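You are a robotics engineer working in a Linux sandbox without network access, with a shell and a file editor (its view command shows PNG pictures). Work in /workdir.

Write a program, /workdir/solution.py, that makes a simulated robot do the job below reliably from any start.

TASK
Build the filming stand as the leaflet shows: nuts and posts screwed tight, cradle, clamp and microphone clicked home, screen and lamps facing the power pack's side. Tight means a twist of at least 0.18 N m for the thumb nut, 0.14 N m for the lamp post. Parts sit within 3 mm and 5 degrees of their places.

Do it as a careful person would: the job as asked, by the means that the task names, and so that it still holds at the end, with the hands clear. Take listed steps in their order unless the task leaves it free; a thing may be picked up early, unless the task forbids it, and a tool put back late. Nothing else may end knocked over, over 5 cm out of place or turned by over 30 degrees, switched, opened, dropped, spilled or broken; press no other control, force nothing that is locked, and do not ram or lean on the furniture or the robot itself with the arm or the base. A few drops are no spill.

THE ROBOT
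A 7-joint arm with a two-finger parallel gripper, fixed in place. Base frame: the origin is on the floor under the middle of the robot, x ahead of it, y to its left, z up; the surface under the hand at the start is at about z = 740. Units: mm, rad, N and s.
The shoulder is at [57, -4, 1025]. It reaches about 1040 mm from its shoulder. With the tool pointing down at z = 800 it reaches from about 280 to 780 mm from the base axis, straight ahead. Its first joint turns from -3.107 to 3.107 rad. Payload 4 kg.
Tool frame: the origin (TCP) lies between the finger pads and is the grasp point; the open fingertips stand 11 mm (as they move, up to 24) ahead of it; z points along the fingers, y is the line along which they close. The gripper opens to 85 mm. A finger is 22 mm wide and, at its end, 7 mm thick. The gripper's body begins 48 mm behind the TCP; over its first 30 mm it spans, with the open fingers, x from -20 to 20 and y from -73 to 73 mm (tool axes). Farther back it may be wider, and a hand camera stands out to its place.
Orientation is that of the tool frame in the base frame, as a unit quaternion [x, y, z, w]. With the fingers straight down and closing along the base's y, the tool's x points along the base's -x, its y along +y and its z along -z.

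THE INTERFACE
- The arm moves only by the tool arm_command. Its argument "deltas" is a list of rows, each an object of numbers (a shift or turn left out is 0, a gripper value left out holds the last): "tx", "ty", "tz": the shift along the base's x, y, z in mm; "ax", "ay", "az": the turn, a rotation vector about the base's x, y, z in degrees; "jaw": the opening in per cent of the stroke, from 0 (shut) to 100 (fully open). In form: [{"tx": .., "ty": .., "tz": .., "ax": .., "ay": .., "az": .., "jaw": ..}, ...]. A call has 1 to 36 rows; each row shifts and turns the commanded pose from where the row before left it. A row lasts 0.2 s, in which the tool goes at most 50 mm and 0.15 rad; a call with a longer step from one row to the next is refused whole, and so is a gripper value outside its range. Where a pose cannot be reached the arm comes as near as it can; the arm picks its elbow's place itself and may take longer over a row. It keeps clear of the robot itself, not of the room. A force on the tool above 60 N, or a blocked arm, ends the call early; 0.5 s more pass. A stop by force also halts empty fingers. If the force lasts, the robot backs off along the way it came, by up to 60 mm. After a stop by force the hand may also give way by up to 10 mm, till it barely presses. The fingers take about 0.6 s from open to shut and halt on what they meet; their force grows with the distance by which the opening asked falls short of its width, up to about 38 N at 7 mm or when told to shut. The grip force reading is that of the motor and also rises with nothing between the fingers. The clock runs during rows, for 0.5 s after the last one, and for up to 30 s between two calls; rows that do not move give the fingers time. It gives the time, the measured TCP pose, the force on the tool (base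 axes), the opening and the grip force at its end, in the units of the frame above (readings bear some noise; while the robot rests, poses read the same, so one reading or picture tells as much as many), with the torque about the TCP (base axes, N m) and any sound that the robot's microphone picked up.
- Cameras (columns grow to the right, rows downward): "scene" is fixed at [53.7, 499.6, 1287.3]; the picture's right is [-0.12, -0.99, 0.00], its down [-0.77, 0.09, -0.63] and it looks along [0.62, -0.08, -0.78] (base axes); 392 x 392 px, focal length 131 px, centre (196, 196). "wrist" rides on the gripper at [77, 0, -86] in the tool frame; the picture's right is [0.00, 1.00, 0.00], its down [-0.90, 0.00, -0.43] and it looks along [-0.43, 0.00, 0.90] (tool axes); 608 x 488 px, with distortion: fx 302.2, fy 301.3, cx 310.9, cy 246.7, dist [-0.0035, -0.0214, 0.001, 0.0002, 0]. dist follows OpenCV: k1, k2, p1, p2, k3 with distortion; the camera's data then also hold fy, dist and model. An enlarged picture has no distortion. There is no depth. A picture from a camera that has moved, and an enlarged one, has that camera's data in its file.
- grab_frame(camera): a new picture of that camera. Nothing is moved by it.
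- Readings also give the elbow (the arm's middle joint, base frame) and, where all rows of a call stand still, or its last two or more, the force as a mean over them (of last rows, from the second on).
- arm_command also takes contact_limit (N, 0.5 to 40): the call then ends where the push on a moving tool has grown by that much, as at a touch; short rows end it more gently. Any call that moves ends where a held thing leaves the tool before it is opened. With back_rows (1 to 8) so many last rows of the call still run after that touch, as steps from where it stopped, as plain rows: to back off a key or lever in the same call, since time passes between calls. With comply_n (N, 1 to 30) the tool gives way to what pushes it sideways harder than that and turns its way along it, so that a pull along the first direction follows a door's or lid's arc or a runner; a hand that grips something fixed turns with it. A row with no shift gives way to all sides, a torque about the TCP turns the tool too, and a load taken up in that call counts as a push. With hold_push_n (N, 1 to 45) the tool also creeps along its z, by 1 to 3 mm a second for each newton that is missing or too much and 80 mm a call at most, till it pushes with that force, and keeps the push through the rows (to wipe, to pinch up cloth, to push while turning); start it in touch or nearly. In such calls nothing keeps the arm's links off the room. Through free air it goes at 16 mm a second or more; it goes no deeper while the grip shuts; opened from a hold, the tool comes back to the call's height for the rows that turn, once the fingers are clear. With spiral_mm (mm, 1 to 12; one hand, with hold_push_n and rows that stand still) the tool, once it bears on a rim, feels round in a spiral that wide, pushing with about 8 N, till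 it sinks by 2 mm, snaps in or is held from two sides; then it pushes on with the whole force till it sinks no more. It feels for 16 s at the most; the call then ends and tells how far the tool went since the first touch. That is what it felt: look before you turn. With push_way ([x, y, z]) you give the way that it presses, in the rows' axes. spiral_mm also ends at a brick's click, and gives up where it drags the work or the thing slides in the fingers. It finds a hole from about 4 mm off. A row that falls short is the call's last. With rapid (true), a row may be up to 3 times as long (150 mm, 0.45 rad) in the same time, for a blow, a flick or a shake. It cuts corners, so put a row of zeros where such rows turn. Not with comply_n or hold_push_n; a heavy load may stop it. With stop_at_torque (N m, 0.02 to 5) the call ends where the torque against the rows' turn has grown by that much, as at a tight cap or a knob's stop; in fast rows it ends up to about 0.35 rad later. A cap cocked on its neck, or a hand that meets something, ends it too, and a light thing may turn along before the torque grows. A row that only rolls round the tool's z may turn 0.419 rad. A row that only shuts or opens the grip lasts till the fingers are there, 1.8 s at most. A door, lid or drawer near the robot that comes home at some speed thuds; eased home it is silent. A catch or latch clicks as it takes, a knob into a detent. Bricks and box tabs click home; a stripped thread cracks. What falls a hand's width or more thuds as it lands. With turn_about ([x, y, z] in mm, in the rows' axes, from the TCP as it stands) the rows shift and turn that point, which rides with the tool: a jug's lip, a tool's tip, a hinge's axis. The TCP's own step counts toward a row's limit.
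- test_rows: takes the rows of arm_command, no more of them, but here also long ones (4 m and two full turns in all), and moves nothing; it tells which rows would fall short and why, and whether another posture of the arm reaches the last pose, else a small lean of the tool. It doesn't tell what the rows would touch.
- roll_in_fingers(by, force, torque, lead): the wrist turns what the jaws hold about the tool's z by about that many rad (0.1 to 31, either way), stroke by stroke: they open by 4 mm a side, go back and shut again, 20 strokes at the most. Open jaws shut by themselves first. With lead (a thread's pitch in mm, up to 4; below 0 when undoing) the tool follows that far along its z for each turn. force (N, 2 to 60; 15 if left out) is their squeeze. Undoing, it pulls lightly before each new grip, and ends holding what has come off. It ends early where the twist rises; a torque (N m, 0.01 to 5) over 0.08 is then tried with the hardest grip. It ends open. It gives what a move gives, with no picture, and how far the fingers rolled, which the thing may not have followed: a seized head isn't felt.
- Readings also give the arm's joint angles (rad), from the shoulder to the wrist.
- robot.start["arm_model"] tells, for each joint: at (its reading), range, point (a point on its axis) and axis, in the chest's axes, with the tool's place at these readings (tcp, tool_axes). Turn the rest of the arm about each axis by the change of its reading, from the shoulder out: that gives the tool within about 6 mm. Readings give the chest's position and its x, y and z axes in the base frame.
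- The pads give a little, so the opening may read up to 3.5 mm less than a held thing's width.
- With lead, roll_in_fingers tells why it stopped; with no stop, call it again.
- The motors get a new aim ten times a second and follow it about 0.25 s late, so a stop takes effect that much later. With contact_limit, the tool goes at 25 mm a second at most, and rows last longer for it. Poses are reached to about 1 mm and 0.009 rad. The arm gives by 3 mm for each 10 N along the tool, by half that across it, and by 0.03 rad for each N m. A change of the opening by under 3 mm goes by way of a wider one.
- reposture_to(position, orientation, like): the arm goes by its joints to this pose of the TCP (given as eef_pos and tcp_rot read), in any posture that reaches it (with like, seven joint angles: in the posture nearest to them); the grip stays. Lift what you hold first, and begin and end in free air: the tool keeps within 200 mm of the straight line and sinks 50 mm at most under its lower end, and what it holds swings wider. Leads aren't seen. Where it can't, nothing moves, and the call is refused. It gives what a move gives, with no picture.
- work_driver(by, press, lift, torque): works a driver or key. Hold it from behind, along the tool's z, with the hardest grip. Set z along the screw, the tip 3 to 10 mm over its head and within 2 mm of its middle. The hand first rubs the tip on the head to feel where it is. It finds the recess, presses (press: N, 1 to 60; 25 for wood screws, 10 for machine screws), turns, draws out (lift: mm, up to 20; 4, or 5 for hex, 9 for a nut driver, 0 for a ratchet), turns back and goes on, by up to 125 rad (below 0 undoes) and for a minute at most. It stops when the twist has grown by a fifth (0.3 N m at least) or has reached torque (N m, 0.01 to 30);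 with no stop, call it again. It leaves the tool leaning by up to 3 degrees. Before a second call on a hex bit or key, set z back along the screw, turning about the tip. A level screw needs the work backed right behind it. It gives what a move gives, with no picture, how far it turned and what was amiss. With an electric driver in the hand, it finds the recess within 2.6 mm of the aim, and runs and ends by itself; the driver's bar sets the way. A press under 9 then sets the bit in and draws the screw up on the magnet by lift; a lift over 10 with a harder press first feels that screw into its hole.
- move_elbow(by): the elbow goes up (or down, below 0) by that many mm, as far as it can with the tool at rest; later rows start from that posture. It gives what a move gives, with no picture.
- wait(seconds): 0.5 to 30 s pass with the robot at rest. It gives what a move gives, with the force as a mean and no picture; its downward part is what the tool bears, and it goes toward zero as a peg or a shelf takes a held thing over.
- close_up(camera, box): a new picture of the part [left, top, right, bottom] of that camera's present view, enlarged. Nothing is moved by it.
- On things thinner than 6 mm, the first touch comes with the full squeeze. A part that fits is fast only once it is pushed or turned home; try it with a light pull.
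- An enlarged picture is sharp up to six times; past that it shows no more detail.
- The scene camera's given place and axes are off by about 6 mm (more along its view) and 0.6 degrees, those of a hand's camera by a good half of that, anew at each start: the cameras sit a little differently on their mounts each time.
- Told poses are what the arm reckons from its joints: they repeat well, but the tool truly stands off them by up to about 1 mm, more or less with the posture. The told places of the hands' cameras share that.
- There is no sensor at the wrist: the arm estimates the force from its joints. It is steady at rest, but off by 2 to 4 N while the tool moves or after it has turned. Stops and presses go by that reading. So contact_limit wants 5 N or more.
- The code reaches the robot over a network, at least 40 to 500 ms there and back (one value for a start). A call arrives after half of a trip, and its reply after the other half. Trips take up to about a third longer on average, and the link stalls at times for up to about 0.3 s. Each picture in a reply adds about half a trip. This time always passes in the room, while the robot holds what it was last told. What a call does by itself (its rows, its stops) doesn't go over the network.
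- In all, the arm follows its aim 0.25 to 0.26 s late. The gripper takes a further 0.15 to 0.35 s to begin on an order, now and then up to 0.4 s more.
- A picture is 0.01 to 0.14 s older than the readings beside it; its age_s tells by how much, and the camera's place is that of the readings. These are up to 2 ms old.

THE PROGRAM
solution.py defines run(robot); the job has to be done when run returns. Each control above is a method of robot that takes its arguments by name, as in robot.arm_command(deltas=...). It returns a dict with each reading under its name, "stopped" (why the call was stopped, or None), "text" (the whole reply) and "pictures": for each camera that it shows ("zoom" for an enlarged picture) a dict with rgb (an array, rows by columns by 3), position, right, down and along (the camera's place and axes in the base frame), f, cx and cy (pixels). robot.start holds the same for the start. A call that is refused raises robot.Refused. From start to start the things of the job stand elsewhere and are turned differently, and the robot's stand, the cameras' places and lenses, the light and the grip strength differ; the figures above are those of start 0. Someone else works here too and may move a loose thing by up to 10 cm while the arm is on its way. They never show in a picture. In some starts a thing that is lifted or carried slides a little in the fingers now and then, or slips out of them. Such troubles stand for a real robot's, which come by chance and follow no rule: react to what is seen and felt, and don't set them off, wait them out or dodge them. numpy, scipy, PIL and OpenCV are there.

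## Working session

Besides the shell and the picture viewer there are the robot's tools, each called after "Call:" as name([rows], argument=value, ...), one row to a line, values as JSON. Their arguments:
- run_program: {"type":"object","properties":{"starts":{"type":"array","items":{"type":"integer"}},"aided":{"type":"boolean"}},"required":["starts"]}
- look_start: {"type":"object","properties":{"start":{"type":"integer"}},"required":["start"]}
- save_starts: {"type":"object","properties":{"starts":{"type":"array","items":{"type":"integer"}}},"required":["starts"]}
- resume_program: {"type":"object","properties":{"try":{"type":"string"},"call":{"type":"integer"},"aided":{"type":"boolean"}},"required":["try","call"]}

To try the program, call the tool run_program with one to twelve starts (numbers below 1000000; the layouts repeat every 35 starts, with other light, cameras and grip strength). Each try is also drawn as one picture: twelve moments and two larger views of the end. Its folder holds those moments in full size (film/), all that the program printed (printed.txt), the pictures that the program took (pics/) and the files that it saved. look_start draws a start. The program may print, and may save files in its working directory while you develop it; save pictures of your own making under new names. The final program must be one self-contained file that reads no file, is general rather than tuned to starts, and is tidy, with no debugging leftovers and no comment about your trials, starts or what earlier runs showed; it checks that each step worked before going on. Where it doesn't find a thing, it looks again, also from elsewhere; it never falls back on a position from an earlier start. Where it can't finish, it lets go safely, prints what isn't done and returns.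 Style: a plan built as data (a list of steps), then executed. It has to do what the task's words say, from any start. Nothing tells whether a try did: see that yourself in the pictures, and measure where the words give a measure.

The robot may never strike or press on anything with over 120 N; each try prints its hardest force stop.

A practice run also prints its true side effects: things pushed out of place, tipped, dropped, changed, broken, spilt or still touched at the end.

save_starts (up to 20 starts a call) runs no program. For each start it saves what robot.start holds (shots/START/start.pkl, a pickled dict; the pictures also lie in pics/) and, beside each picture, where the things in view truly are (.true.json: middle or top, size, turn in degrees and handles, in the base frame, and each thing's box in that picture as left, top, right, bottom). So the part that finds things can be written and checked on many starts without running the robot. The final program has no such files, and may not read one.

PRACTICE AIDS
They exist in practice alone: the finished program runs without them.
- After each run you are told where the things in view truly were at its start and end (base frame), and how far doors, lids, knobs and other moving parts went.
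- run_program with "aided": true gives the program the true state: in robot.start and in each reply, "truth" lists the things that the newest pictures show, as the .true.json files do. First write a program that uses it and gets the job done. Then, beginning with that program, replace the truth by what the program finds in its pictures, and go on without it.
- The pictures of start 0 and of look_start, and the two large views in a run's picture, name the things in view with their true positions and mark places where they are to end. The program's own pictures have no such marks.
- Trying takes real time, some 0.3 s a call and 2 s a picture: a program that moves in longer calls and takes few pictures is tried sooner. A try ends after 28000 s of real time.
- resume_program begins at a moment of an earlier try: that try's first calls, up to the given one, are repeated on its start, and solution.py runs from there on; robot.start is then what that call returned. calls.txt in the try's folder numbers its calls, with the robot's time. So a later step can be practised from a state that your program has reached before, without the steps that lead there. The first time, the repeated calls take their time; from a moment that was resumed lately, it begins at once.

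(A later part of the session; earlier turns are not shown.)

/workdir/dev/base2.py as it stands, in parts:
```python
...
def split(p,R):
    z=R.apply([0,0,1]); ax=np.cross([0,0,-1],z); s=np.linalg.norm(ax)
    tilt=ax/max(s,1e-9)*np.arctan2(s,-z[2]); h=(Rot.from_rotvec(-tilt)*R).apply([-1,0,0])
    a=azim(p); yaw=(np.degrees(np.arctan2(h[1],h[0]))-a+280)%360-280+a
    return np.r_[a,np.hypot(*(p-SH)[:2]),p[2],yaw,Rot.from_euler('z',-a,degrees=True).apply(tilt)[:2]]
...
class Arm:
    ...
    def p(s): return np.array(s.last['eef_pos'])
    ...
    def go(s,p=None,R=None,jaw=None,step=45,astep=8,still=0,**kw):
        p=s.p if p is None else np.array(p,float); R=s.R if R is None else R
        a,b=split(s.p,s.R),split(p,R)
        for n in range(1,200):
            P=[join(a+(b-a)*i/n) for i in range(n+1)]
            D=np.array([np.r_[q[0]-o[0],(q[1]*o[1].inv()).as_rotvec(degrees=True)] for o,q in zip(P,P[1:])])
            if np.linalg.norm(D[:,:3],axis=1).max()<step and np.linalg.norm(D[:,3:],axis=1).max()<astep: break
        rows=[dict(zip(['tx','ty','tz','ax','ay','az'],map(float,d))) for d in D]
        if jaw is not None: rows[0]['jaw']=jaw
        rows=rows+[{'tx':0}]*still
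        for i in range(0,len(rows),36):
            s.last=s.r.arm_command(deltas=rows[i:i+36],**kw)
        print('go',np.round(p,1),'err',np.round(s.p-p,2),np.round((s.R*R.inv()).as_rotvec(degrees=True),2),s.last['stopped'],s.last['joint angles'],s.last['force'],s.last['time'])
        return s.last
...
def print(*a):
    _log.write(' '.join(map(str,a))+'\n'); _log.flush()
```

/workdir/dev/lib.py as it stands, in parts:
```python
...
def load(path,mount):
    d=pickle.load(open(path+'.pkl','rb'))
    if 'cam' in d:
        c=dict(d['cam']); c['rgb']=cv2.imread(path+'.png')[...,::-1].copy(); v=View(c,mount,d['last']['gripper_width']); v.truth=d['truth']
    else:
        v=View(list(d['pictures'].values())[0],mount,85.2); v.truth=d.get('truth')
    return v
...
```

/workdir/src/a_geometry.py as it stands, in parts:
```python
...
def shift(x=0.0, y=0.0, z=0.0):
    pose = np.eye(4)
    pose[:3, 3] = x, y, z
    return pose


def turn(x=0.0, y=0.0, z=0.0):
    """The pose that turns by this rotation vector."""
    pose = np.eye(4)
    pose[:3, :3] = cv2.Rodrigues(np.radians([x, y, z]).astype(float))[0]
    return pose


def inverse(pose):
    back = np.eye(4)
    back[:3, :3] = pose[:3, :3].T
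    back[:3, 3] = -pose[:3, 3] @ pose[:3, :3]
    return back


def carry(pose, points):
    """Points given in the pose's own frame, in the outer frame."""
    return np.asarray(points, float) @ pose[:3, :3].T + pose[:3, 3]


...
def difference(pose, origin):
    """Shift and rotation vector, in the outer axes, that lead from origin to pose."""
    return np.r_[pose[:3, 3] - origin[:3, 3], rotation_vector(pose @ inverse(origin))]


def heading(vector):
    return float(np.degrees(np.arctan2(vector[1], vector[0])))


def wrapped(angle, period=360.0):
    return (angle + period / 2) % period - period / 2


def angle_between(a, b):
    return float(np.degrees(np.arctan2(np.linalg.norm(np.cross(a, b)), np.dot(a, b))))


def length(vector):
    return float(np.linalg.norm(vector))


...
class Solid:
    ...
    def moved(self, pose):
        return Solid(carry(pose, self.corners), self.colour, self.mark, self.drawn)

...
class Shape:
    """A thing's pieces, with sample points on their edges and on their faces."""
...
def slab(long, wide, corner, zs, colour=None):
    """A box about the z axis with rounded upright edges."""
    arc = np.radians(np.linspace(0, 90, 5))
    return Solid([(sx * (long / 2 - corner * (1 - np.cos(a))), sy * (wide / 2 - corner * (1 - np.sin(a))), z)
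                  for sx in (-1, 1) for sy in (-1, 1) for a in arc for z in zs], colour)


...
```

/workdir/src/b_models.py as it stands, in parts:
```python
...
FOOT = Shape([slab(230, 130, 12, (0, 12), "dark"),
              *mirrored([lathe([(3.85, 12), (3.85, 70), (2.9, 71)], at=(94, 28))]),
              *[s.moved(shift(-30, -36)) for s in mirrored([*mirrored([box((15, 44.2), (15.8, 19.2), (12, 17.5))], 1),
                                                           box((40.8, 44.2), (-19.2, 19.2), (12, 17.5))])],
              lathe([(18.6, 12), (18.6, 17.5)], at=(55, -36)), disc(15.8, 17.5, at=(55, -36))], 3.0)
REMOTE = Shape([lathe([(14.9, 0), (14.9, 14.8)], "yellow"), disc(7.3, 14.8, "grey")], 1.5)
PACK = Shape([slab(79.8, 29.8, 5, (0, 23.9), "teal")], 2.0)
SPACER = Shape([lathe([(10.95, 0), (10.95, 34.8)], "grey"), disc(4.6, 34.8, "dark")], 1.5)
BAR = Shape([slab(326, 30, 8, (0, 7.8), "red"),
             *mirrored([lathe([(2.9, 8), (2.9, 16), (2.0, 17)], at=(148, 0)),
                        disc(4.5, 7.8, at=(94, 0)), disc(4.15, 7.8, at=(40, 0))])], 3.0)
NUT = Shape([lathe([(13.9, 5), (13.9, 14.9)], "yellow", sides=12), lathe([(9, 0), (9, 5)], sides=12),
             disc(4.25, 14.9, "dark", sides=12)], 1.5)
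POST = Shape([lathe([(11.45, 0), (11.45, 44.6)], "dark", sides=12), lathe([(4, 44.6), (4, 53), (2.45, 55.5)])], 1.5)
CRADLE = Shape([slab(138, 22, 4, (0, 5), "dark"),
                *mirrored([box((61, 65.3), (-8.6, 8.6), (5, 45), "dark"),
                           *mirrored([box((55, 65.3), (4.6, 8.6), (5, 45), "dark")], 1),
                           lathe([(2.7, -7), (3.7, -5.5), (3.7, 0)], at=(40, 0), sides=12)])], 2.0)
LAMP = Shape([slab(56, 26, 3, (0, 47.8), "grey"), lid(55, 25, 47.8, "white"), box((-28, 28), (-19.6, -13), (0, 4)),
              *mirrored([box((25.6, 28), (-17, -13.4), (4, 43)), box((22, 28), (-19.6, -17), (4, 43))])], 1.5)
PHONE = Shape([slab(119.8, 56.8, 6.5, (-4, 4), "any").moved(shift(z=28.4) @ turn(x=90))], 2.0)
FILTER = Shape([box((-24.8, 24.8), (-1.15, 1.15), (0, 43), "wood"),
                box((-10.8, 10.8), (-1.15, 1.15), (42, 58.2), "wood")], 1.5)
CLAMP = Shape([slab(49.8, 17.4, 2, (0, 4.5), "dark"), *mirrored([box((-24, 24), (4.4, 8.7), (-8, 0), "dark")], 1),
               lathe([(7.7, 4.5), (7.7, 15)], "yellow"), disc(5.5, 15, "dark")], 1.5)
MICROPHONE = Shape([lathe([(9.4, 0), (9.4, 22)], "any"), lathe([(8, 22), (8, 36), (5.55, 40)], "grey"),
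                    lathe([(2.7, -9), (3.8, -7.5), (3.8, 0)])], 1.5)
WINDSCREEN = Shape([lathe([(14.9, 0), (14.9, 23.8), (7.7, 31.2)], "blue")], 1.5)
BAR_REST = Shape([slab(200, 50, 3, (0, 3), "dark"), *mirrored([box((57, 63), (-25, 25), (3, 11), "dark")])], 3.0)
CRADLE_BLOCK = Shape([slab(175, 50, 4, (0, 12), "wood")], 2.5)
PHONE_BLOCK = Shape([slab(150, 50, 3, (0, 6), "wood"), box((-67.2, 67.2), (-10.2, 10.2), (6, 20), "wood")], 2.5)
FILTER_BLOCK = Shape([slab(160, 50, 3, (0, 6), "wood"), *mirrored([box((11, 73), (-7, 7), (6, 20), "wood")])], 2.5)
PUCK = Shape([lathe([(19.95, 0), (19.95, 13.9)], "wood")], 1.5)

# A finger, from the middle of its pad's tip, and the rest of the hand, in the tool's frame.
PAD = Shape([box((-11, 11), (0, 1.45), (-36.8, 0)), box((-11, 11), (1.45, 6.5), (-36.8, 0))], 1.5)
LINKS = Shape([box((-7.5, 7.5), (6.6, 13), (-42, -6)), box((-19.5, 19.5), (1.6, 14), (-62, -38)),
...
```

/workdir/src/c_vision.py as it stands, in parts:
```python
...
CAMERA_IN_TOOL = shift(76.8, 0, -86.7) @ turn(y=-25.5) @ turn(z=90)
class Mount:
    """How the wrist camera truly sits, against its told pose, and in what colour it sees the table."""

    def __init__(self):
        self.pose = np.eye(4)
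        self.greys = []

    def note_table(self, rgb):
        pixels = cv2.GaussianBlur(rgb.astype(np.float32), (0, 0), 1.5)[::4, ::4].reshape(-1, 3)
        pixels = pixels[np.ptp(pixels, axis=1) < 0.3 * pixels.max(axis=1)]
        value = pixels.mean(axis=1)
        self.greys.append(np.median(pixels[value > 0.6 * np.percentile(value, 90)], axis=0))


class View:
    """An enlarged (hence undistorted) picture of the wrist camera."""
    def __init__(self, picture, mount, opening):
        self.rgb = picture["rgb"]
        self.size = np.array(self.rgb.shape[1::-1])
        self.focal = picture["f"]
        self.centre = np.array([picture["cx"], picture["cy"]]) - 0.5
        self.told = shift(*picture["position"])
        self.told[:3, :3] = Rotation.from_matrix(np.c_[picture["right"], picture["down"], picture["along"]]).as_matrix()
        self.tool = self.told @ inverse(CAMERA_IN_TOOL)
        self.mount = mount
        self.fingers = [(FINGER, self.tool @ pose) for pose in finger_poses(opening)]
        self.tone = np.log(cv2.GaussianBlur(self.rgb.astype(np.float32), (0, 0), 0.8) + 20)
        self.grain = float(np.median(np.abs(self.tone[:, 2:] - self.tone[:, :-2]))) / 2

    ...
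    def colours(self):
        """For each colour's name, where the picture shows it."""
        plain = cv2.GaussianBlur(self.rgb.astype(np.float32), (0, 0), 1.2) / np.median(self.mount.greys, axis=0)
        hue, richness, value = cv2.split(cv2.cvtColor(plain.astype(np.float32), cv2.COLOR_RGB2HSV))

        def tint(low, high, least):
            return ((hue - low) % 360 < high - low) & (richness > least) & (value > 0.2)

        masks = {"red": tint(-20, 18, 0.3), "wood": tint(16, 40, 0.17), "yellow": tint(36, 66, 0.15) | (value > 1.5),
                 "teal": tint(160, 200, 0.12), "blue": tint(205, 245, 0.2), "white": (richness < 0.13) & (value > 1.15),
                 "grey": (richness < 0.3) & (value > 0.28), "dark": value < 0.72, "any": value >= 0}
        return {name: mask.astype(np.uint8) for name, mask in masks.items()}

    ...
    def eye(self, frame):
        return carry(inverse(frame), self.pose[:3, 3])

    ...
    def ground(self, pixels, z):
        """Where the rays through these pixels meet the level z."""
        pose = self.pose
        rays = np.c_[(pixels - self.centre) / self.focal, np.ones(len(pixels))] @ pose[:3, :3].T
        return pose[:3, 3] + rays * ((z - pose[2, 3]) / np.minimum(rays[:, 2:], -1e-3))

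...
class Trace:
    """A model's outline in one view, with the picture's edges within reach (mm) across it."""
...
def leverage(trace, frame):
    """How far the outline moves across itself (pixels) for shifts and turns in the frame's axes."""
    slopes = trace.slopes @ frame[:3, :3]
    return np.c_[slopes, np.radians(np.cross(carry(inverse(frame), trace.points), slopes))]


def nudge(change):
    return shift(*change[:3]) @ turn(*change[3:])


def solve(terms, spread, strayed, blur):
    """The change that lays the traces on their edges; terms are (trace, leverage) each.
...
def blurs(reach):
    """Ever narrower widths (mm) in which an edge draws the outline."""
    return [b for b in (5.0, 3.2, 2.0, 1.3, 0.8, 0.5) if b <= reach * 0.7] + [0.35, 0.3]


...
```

```bash
cd /workdir && python3 - <<'E'
s=open('src/b_models.py').read()
s=s.replace('''CRADLE_BLOCK = Shape([slab(175, 50, 4, (0, 12), "wood")], 2.5)''','''CRADLE_BLOCK = Shape([slab(175, 50, 4, (0, 12), "wood"), lid(170, 26, 12, "any")], 2.5)''')
s=s.replace('''
# A finger, from''','''LEAFLET = Shape([box((-210, 210), (0, 297), (0, 3.5), "grey").moved(turn(x=62))], 8.0)

# A finger, from''')
s+='''

@dataclass(eq=False)
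class Grip:
    """The fingers close on this point of a part, along one of these headings, their tips depth beyond it."""
    point: tuple
    depth: float
    width: float
    headings: tuple


@dataclass(eq=False)
class Kind:
    """A sort of thing. After a turn by period about its z it is the same again (0: it is round)."""
    name: str
    shape: Shape
    period: float
    grips: tuple = ()
    count: int = 1


ALL_ROUND, ON_FLATS = tuple(range(0, 360, 15)), tuple(range(15, 360, 30))
LENGTHWISE, CROSSWISE = (0, 180), (90, 270)
KINDS = {kind.name: kind for kind in [
    Kind("foot", FOOT, 360),
    Kind("leaflet", LEAFLET, 360),
    Kind("bar rest", BAR_REST, 180),
    Kind("cradle block", CRADLE_BLOCK, 180),
    Kind("phone block", PHONE_BLOCK, 180),
    Kind("filter block", FILTER_BLOCK, 180),
    Kind("microphone block", PUCK, 0),
    Kind("remote", REMOTE, 0, (Grip((0, 0, 11), 3.5, 30, ALL_ROUND), Grip((0, 0, 11), 1, 30, ALL_ROUND))),
    Kind("power pack", PACK, 180, (Grip((0, 0, 17), 8, 30, CROSSWISE), Grip((0, 0, 18), 4, 30, CROSSWISE))),
    Kind("spacer", SPACER, 0, (Grip((0, 0, 25), 10, 22, ALL_ROUND),), 2),
    Kind("cross bar", BAR, 180, (Grip((0, 0, 4), 7, 30, CROSSWISE),)),
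    Kind("thumb nut", NUT, 30, (Grip((0, 0, 10), 6, 27, ON_FLATS), Grip((0, 0, 10), 2, 27, ON_FLATS)), 2),
    Kind("lamp post", POST, 30, (Grip((0, 0, 33), 11, 22.2, ON_FLATS),), 2),
    Kind("cradle", CRADLE, 180, (Grip((0, 0, 2.5), 1.7, 22, CROSSWISE),)),
    Kind("lamp", LAMP, 360, (Grip((0, 0, 36), 10, 56, LENGTHWISE), Grip((0, 0, 36), 10, 26.4, CROSSWISE)), 2),
    Kind("phone", PHONE, 360, tuple(Grip((x, 0, 44), 11, 8, CROSSWISE) for x in (0, -24, 24))),
    Kind("filter", FILTER, 180, (Grip((0, 0, 52), 5.5, 2.3, CROSSWISE), Grip((0, 0, 52), 1, 2.3, CROSSWISE),
                                 Grip((0, 0, 52), 1, 21.6, LENGTHWISE)), 2),
    Kind("clamp", CLAMP, 180, (Grip((0, 0, 0), 5, 17.4, CROSSWISE), Grip((0, 0, 0), 1, 17.4, CROSSWISE))),
    Kind("microphone", MICROPHONE, 0, (Grip((0, 0, 14), 8, 18.8, ALL_ROUND),)),
    Kind("windscreen", WINDSCREEN, 0, (Grip((0, 0, 15), 8, 30, ALL_ROUND),)),
]}


@dataclass(eq=False)
class Group:
    """What is looked for as one: things at their poses above a point of the table."""
    members: tuple
    period: float
    unseen: tuple = ()

    @cached_property
    def shape(self):
        spacing = max(1.5, max(KINDS[name].shape.radius for name, _ in self.members) / 35)
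        return Shape([s.moved(pose) for name, pose in self.members for s in KINDS[name].shape.solids], spacing)


def alone(name):
    return Group(((name, shift(z=-KINDS[name].shape.low[2])),), KINDS[name].period)


GROUPS = {name: alone(name) for name in ("foot", "leaflet", "cradle block", "remote", "power pack", "spacer",
                                         "thumb nut", "lamp post", "lamp", "clamp", "windscreen")} | {
    "cross bar": Group((("cross bar", shift(z=11)),), 180, (("bar rest", shift()),)),
    "phone": Group((("phone block", shift()), ("phone", shift(z=6))), 180),
    "filter": Group((("filter block", shift()), ("filter", shift(-42, 0, 6)), ("filter", shift(42, 0, 6))), 180),
    "microphone": Group((("microphone block", shift()), ("microphone", shift(z=14))), 0),
}
'''
open('src/b_models.py','w').write(s)

s=open('src/c_vision.py').read()
s=s.replace('''    """How the wrist camera truly sits, against its told pose, and in what colour it sees the table."""

    def __init__(self):
        self.pose = np.eye(4)
        self.greys = []

    def note_table(self, rgb):
        pixels = cv2.GaussianBlur(rgb.astype(np.float32), (0, 0), 1.5)[::4, ::4].reshape(-1, 3)
        pixels = pixels[np.ptp(pixels, axis=1) < 0.3 * pixels.max(axis=1)]
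        value = pixels.mean(axis=1)
        self.greys.append(np.median(pixels[value > 0.6 * np.percentile(value, 90)], axis=0))
''','''    """How the wrist camera truly sits, against its told pose."""

    def __init__(self):
        self.pose = np.eye(4)


def table_colour(rgb):
    """The colour of the picture's light, greyish ground."""
    pixels = rgb[::4, ::4].reshape(-1, 3) + 1
    richness = np.ptp(pixels, axis=1) / pixels.max(axis=1)
    pixels = pixels[richness <= max(0.3, np.percentile(richness, 20))]
    value = pixels.mean(axis=1)
    return np.median(pixels[value > 0.6 * np.percentile(value, 90)], axis=0)
''')
s=s.replace('''        plain = cv2.GaussianBlur(self.rgb.astype(np.float32), (0, 0), 1.2) / np.median(self.mount.greys, axis=0)
        hue, richness, value = cv2.split(cv2.cvtColor(plain.astype(np.float32), cv2.COLOR_RGB2HSV))
''','''        plain = cv2.GaussianBlur(self.rgb.astype(np.float32), (0, 0), 1.2)
        hue, richness, value = cv2.split(cv2.cvtColor(plain / table_colour(plain), cv2.COLOR_RGB2HSV))
''')
s+='''

def calibrate(mount, sightings, reach):
    """Refines the mount and the poses together; sightings are (shape, pose, views, spread, screens) each."""
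    poses = [pose for _, pose, *_ in sightings]
    spread = np.r_[np.hstack([s[3] for s in sightings]), 4, 4, 4, 0.5, 0.5, 0.5]
    strayed = np.zeros(len(spread))
    for blur in blurs(reach) + [0.2]:
        terms = []
        for i, (shape, _, views, _, screens) in enumerate(sightings):
            for view in views:
                trace = Trace(view, shape, poses[i], 3 * blur, screens or view.fingers)
                if trace.share:
                    lever = np.zeros((len(trace.points), len(spread)))
                    lever[:, 6 * i:6 * i + 6] = leverage(trace, poses[i])
                    lever[:, -6:] = -leverage(trace, view.pose)
                    terms.append((trace, lever))
        change = solve(terms, spread, strayed, blur)
        strayed += change
        poses = [pose @ nudge(change[6 * i:6 * i + 6]) for i, pose in enumerate(poses)]
        mount.pose = mount.pose @ nudge(change[-6:])
    return poses
'''
open('src/c_vision.py','w').write(s)
E
cat > src/d_arm.py <<'E'


# ---------------------------------------------------------------- the arm

SHOULDER = np.array([60.0, 0.0, 1025.0])
UPPER_ARM, FOREARM, HAND_LENGTH = 421.0, 314.5, 310.0
UP = np.array([0.0, 0.0, 1.0])
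FULL_OPENING = 85.2


class Trouble(Exception):
    """Something did not go as meant."""


def bearing(point):
    return heading(point - SHOULDER)


def pointing_down(yaw):
    """The tool's orientation with the fingers straight down and the camera looking toward this heading."""
    return turn(z=yaw) @ turn(y=180)


def polar(pose, roll_near=-180.0):
    """A tool pose as bearing, distance, height, roll and two leans, all as the shoulder has them."""
    local = turn(z=-bearing(pose[:3, 3])) @ shift(*-SHOULDER) @ pose
    axis = np.cross(-UP, local[:3, 2])
    lean = axis / max(length(axis), 1e-9) * angle_between(-UP, local[:3, 2])
    roll = heading(-(turn(*-lean) @ local)[:3, 0])
    return np.array([bearing(pose[:3, 3]), local[0, 3], local[2, 3], roll_near + wrapped(roll - roll_near), *lean[:2]])


def from_polar(values):
    around, out, height, roll, sideways, forward = values
    return shift(*SHOULDER) @ turn(z=around) @ shift(out, 0, height) @ turn(sideways, forward) @ pointing_down(roll)


def wrist_of(pose):
    return carry(pose, [0, 0, -HAND_LENGTH]) - SHOULDER


def reachable(pose, stretch=727.0):
    wrist = wrist_of(pose)
    span = length(wrist)
    if not (258 < span < stretch and length(wrist[:2]) > 120 and abs(polar(pose)[3] + 180) < 165):
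        return False
    dip = np.arcsin(wrist[2] / span) - np.arccos((span ** 2 + FOREARM ** 2 - UPPER_ARM ** 2) / (2 * span * FOREARM))
    forearm = np.r_[wrist[:2] / length(wrist[:2]) * np.cos(dip), np.sin(dip)]
    return angle_between(forearm, pose[:3, 2]) < 112


def drawn_in(pose, stretch=727.0):
    """The pose, shifted toward the shoulder as far as the arm's length wants."""
    wrist = wrist_of(pose)
    excess = max(0.0, 1 - np.sqrt(max(stretch ** 2 - wrist[2] ** 2, 1.0)) / length(wrist[:2]))
    return shift(*-excess * wrist[:2]) @ pose


def straight(start, goal, step):
    """Poses from start (not among them) to goal, at most step mm apart."""
    change = difference(goal, start)
    count = int(max(length(change[:3]) / step, length(change[3:]) / min(8.0, step))) + 1
    return [shift(*(start[:3, 3] + change[:3] * i / count)) @ turn(*(change[3:] * i / count)) @ shift(*-start[:3, 3]) @ start
            for i in range(1, count + 1)]


class Arm:
    """The robot, moved by tool poses."""

    def __init__(self, robot):
        self.robot = robot
        self.mount = Mount()
        self.lens = robot.start["pictures"]["wrist"]
        self.reply = robot.start
        self.offset = camera_pose(self.lens) @ inverse(CAMERA_IN_TOOL)[:, 3] - [*robot.start["eef_pos"], 1]
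        self.pose = self.measured()
        self.heard = ""

    @property
    def opening(self):
        return self.reply["gripper_width"]

    def measured(self):
        pose = shift(*(self.reply["eef_pos"] + self.offset[:3]))
        pose[:3, :3] = Rotation.from_quat(self.reply["tcp_rot"]).as_matrix()
        return pose

    def call(self, control, **arguments):
        self.reply = getattr(self.robot, control)(**arguments)
        self.pose = self.measured()
        self.heard += self.reply["text"]
        return self.reply

    def follow(self, poses, opening=None, **options):
        """Leads the tool through the poses, one a row. Tells why it stopped short, if it did."""
        for first in range(0, len(poses), 36):
            chunk = poses[first:first + 36]
            rows = [dict(zip(("tx", "ty", "tz", "ax", "ay", "az"), difference(pose, before).round(4).tolist()))
                    for before, pose in zip([self.pose, *chunk], chunk)]
            if opening is not None:
                rows[0]["jaw"] = float(np.clip(100 * opening / FULL_OPENING, 0, 100))
            if self.call("arm_command", deltas=rows, **options)["stopped"]:
                return self.reply["stopped"]
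            if "hold_push_n" not in options:
                miss = difference(self.pose, chunk[-1])
                if length(miss[:3]) > 6 or length(miss[3:]) > 3:
                    return "it fell short"
                self.pose = chunk[-1]
        return None

    def move(self, goal, step=20.0, **options):
        return self.follow(straight(self.pose, goal, step), **options)

    def stay(self, rows=1, **options):
        return self.follow([self.pose] * rows, **options)

    def swing(self, start, goal):
        """Poses on a bow about the shoulder from start (not among them) to goal."""
        first, last = polar(start, np.degrees(self.reply["joint angles"][6]) - 180), polar(goal)
        count = 1
        while True:
            poses = [drawn_in(from_polar(values)) for values in np.linspace(first, last, count + 1)]
            steps = np.array([difference(b, a) for a, b in zip(poses, poses[1:])])
            excess = max(np.linalg.norm(steps[:, :3], axis=1).max() / 44, np.linalg.norm(steps[:, 3:], axis=1).max() / 7.8)
            if excess <= 1:
                return poses[1:]
            count = int(count * excess) + 1

    def picture(self, points=None, margin=6.0):
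        """A view of these points and margin mm around them; with none, of all that is ahead of the fingers."""
        size = np.array(self.lens["rgb"].shape[1::-1])
        frame = size * [[0.15, 0], [0.87, 0.72]]
        if points is not None:
            local = carry(inverse(self.pose @ CAMERA_IN_TOOL @ self.mount.pose), points)
            scale = self.lens["f"] / np.maximum(local[:, 2:], 30)
            pixels = local[:, :2] * scale + [self.lens["cx"], self.lens["cy"]]
            low, high = np.clip([(pixels - margin * scale).min(axis=0), (pixels + margin * scale).max(axis=0)], 0, size)
            half = size * max(((high - low) / size).max(), 0.2) / 2
            middle = np.clip((low + high) / 2, half, size - half)
            frame = np.array([middle - half, middle + half])
        reply = self.robot.close_up(camera="wrist", box=frame.round().astype(int).ravel().tolist())
        view = View(reply["pictures"]["zoom"], self.mount, self.opening)
        log("   picture: pose off by", difference(view.tool, self.pose))  #dev
        self.pose = view.tool
        self.offset[:3] += 0.2 * (view.tool[:3, 3] - self.reply["eef_pos"] - self.offset[:3])
        return view
E
python3 - <<'E'
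s=open('/workdir/src/c_vision.py').read()
s=s.replace('''        self.told = shift(*picture["position"])
        self.told[:3, :3] = Rotation.from_matrix(np.c_[picture["right"], picture["down"], picture["along"]]).as_matrix()
''','''        self.told = camera_pose(picture)
''')
s=s.replace('''def table_colour(''','''def camera_pose(picture):
    pose = shift(*picture["position"])
    pose[:3, :3] = Rotation.from_matrix(np.c_[picture["right"], picture["down"], picture["along"]]).as_matrix()
    return pose


def table_colour(''')
open('/workdir/src/c_vision.py','w').write(s)
import pickle,numpy as np
for s in range(35):
  st=pickle.load(open(f'/workdir/shots/{s}/start.pkl','rb')); p=np.array(st['eef_pos']); print(s,p.round(),round(np.degrees(np.arctan2(p[1],p[0]-60))),np.round(st['joint angles'],1)[[2,6]],end=' | ')
print(st['text'])
E
```

```text
0 [ 423.   92. 1089.] 14 [-1.3  2.5] | 1 [ 468.   98. 1088.] 14 [-1.2  2.5] | 2 [431. 127. 998.] 19 [-0.9  2.5] | 3 [ -45.  457. 1034.] 103 [-0.2  1.3] | 4 [ 404.  133. 1037.] 21 [-1.   2.5] | 5 [ 540.   64. 1015.] 8 [-0.9  2.6] | 6 [ 410.  225. 1087.] 33 [-0.6  2.4] | 7 [ 543.   19. 1012.] 2 [-0.9  2.7] | 8 [ 255.  383. 1062.] 63 [-0.  2.] | 9 [ 337.  314. 1005.] 49 [-0.   2.3] | 10 [ 129.  441. 1072.] 81 [0.1 1.8] | 11 [404. 119. 987.] 19 [-0.8  2.5] | 12 [289. 396. 982.] 60 [-0.   2.1] | 13 [ 443.  123. 1010.] 18 [-0.9  2.5] | 14 [ 463.  243. 1084.] 31 [-0.4  2.5] | 15 [  72.  454. 1062.] 88 [-0.   1.6] | 16 [ 412.  112. 1021.] 18 [-1.   2.5] | 17 [ 341.  261. 1001.] 43 [-0.1  2.4] | 18 [ 542.   33. 1016.] 4 [-0.9  2.7] | 19 [ 458.  -39. 1037.] -6 [1.3 2.4] | 20 [491.  91. 994.] 12 [-0.9  2.6] | 21 [536.  89. 980.] 11 [-1.   2.5] | 22 [418. 320. 990.] 42 [-0.2  2.4] | 23 [528. -60. 985.] -7 [ 1.4 -2.3] | 24 [ 504.   77. 1044.]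 10 [-1.1  2.5] | 25 [ 287.  359. 1002.] 58 [-0.   2.1] | 26 [402. 262. 992.] 37 [-0.3  2.4] | 27 [ 478.  260. 1066.] 32 [-0.3  2.5] | 28 [ 244.  391. 1077.] 65 [-0.1  2. ] | 29 [412. 354. 988.] 45 [-0.   2.4] | 30 [ 448. -228. 1077.] -30 [ 0.7 -2.4] | 31 [ 460.   -8. 1031.] -1 [-1.2  2.7] | 32 [ 210.  363. 1062.] 68 [-0.  2.] | 33 [ 125.  355. 1082.] 80 [-0.   1.8] | 34 [ 380.  240. 1085.] 37 [-0.4  2.4] | time: 0.0
eef_pos: [379.7, 239.5, 1085.4]
tcp_rot: [0.0, 1.0, 0.001, 0.0]
force: [0.0, 0.0, 0.0]
wrist_torque: [0.0, 0.0, 0.0]
gripper_width: 85.0
finger_force: 0.1
joint angles: [0.363, 0.23, -0.356, 1.484, 0.08, 1.44, 2.421]
elbow: [149.9, 28.1, 1435.1]
chest position: [0.1, -0.0, 1024.9]
chest axes: [[1.0, 0.0004, 0.0], [-0.0004, 1.0, 0.0], [0.0, 0.0, 1.0]]
```

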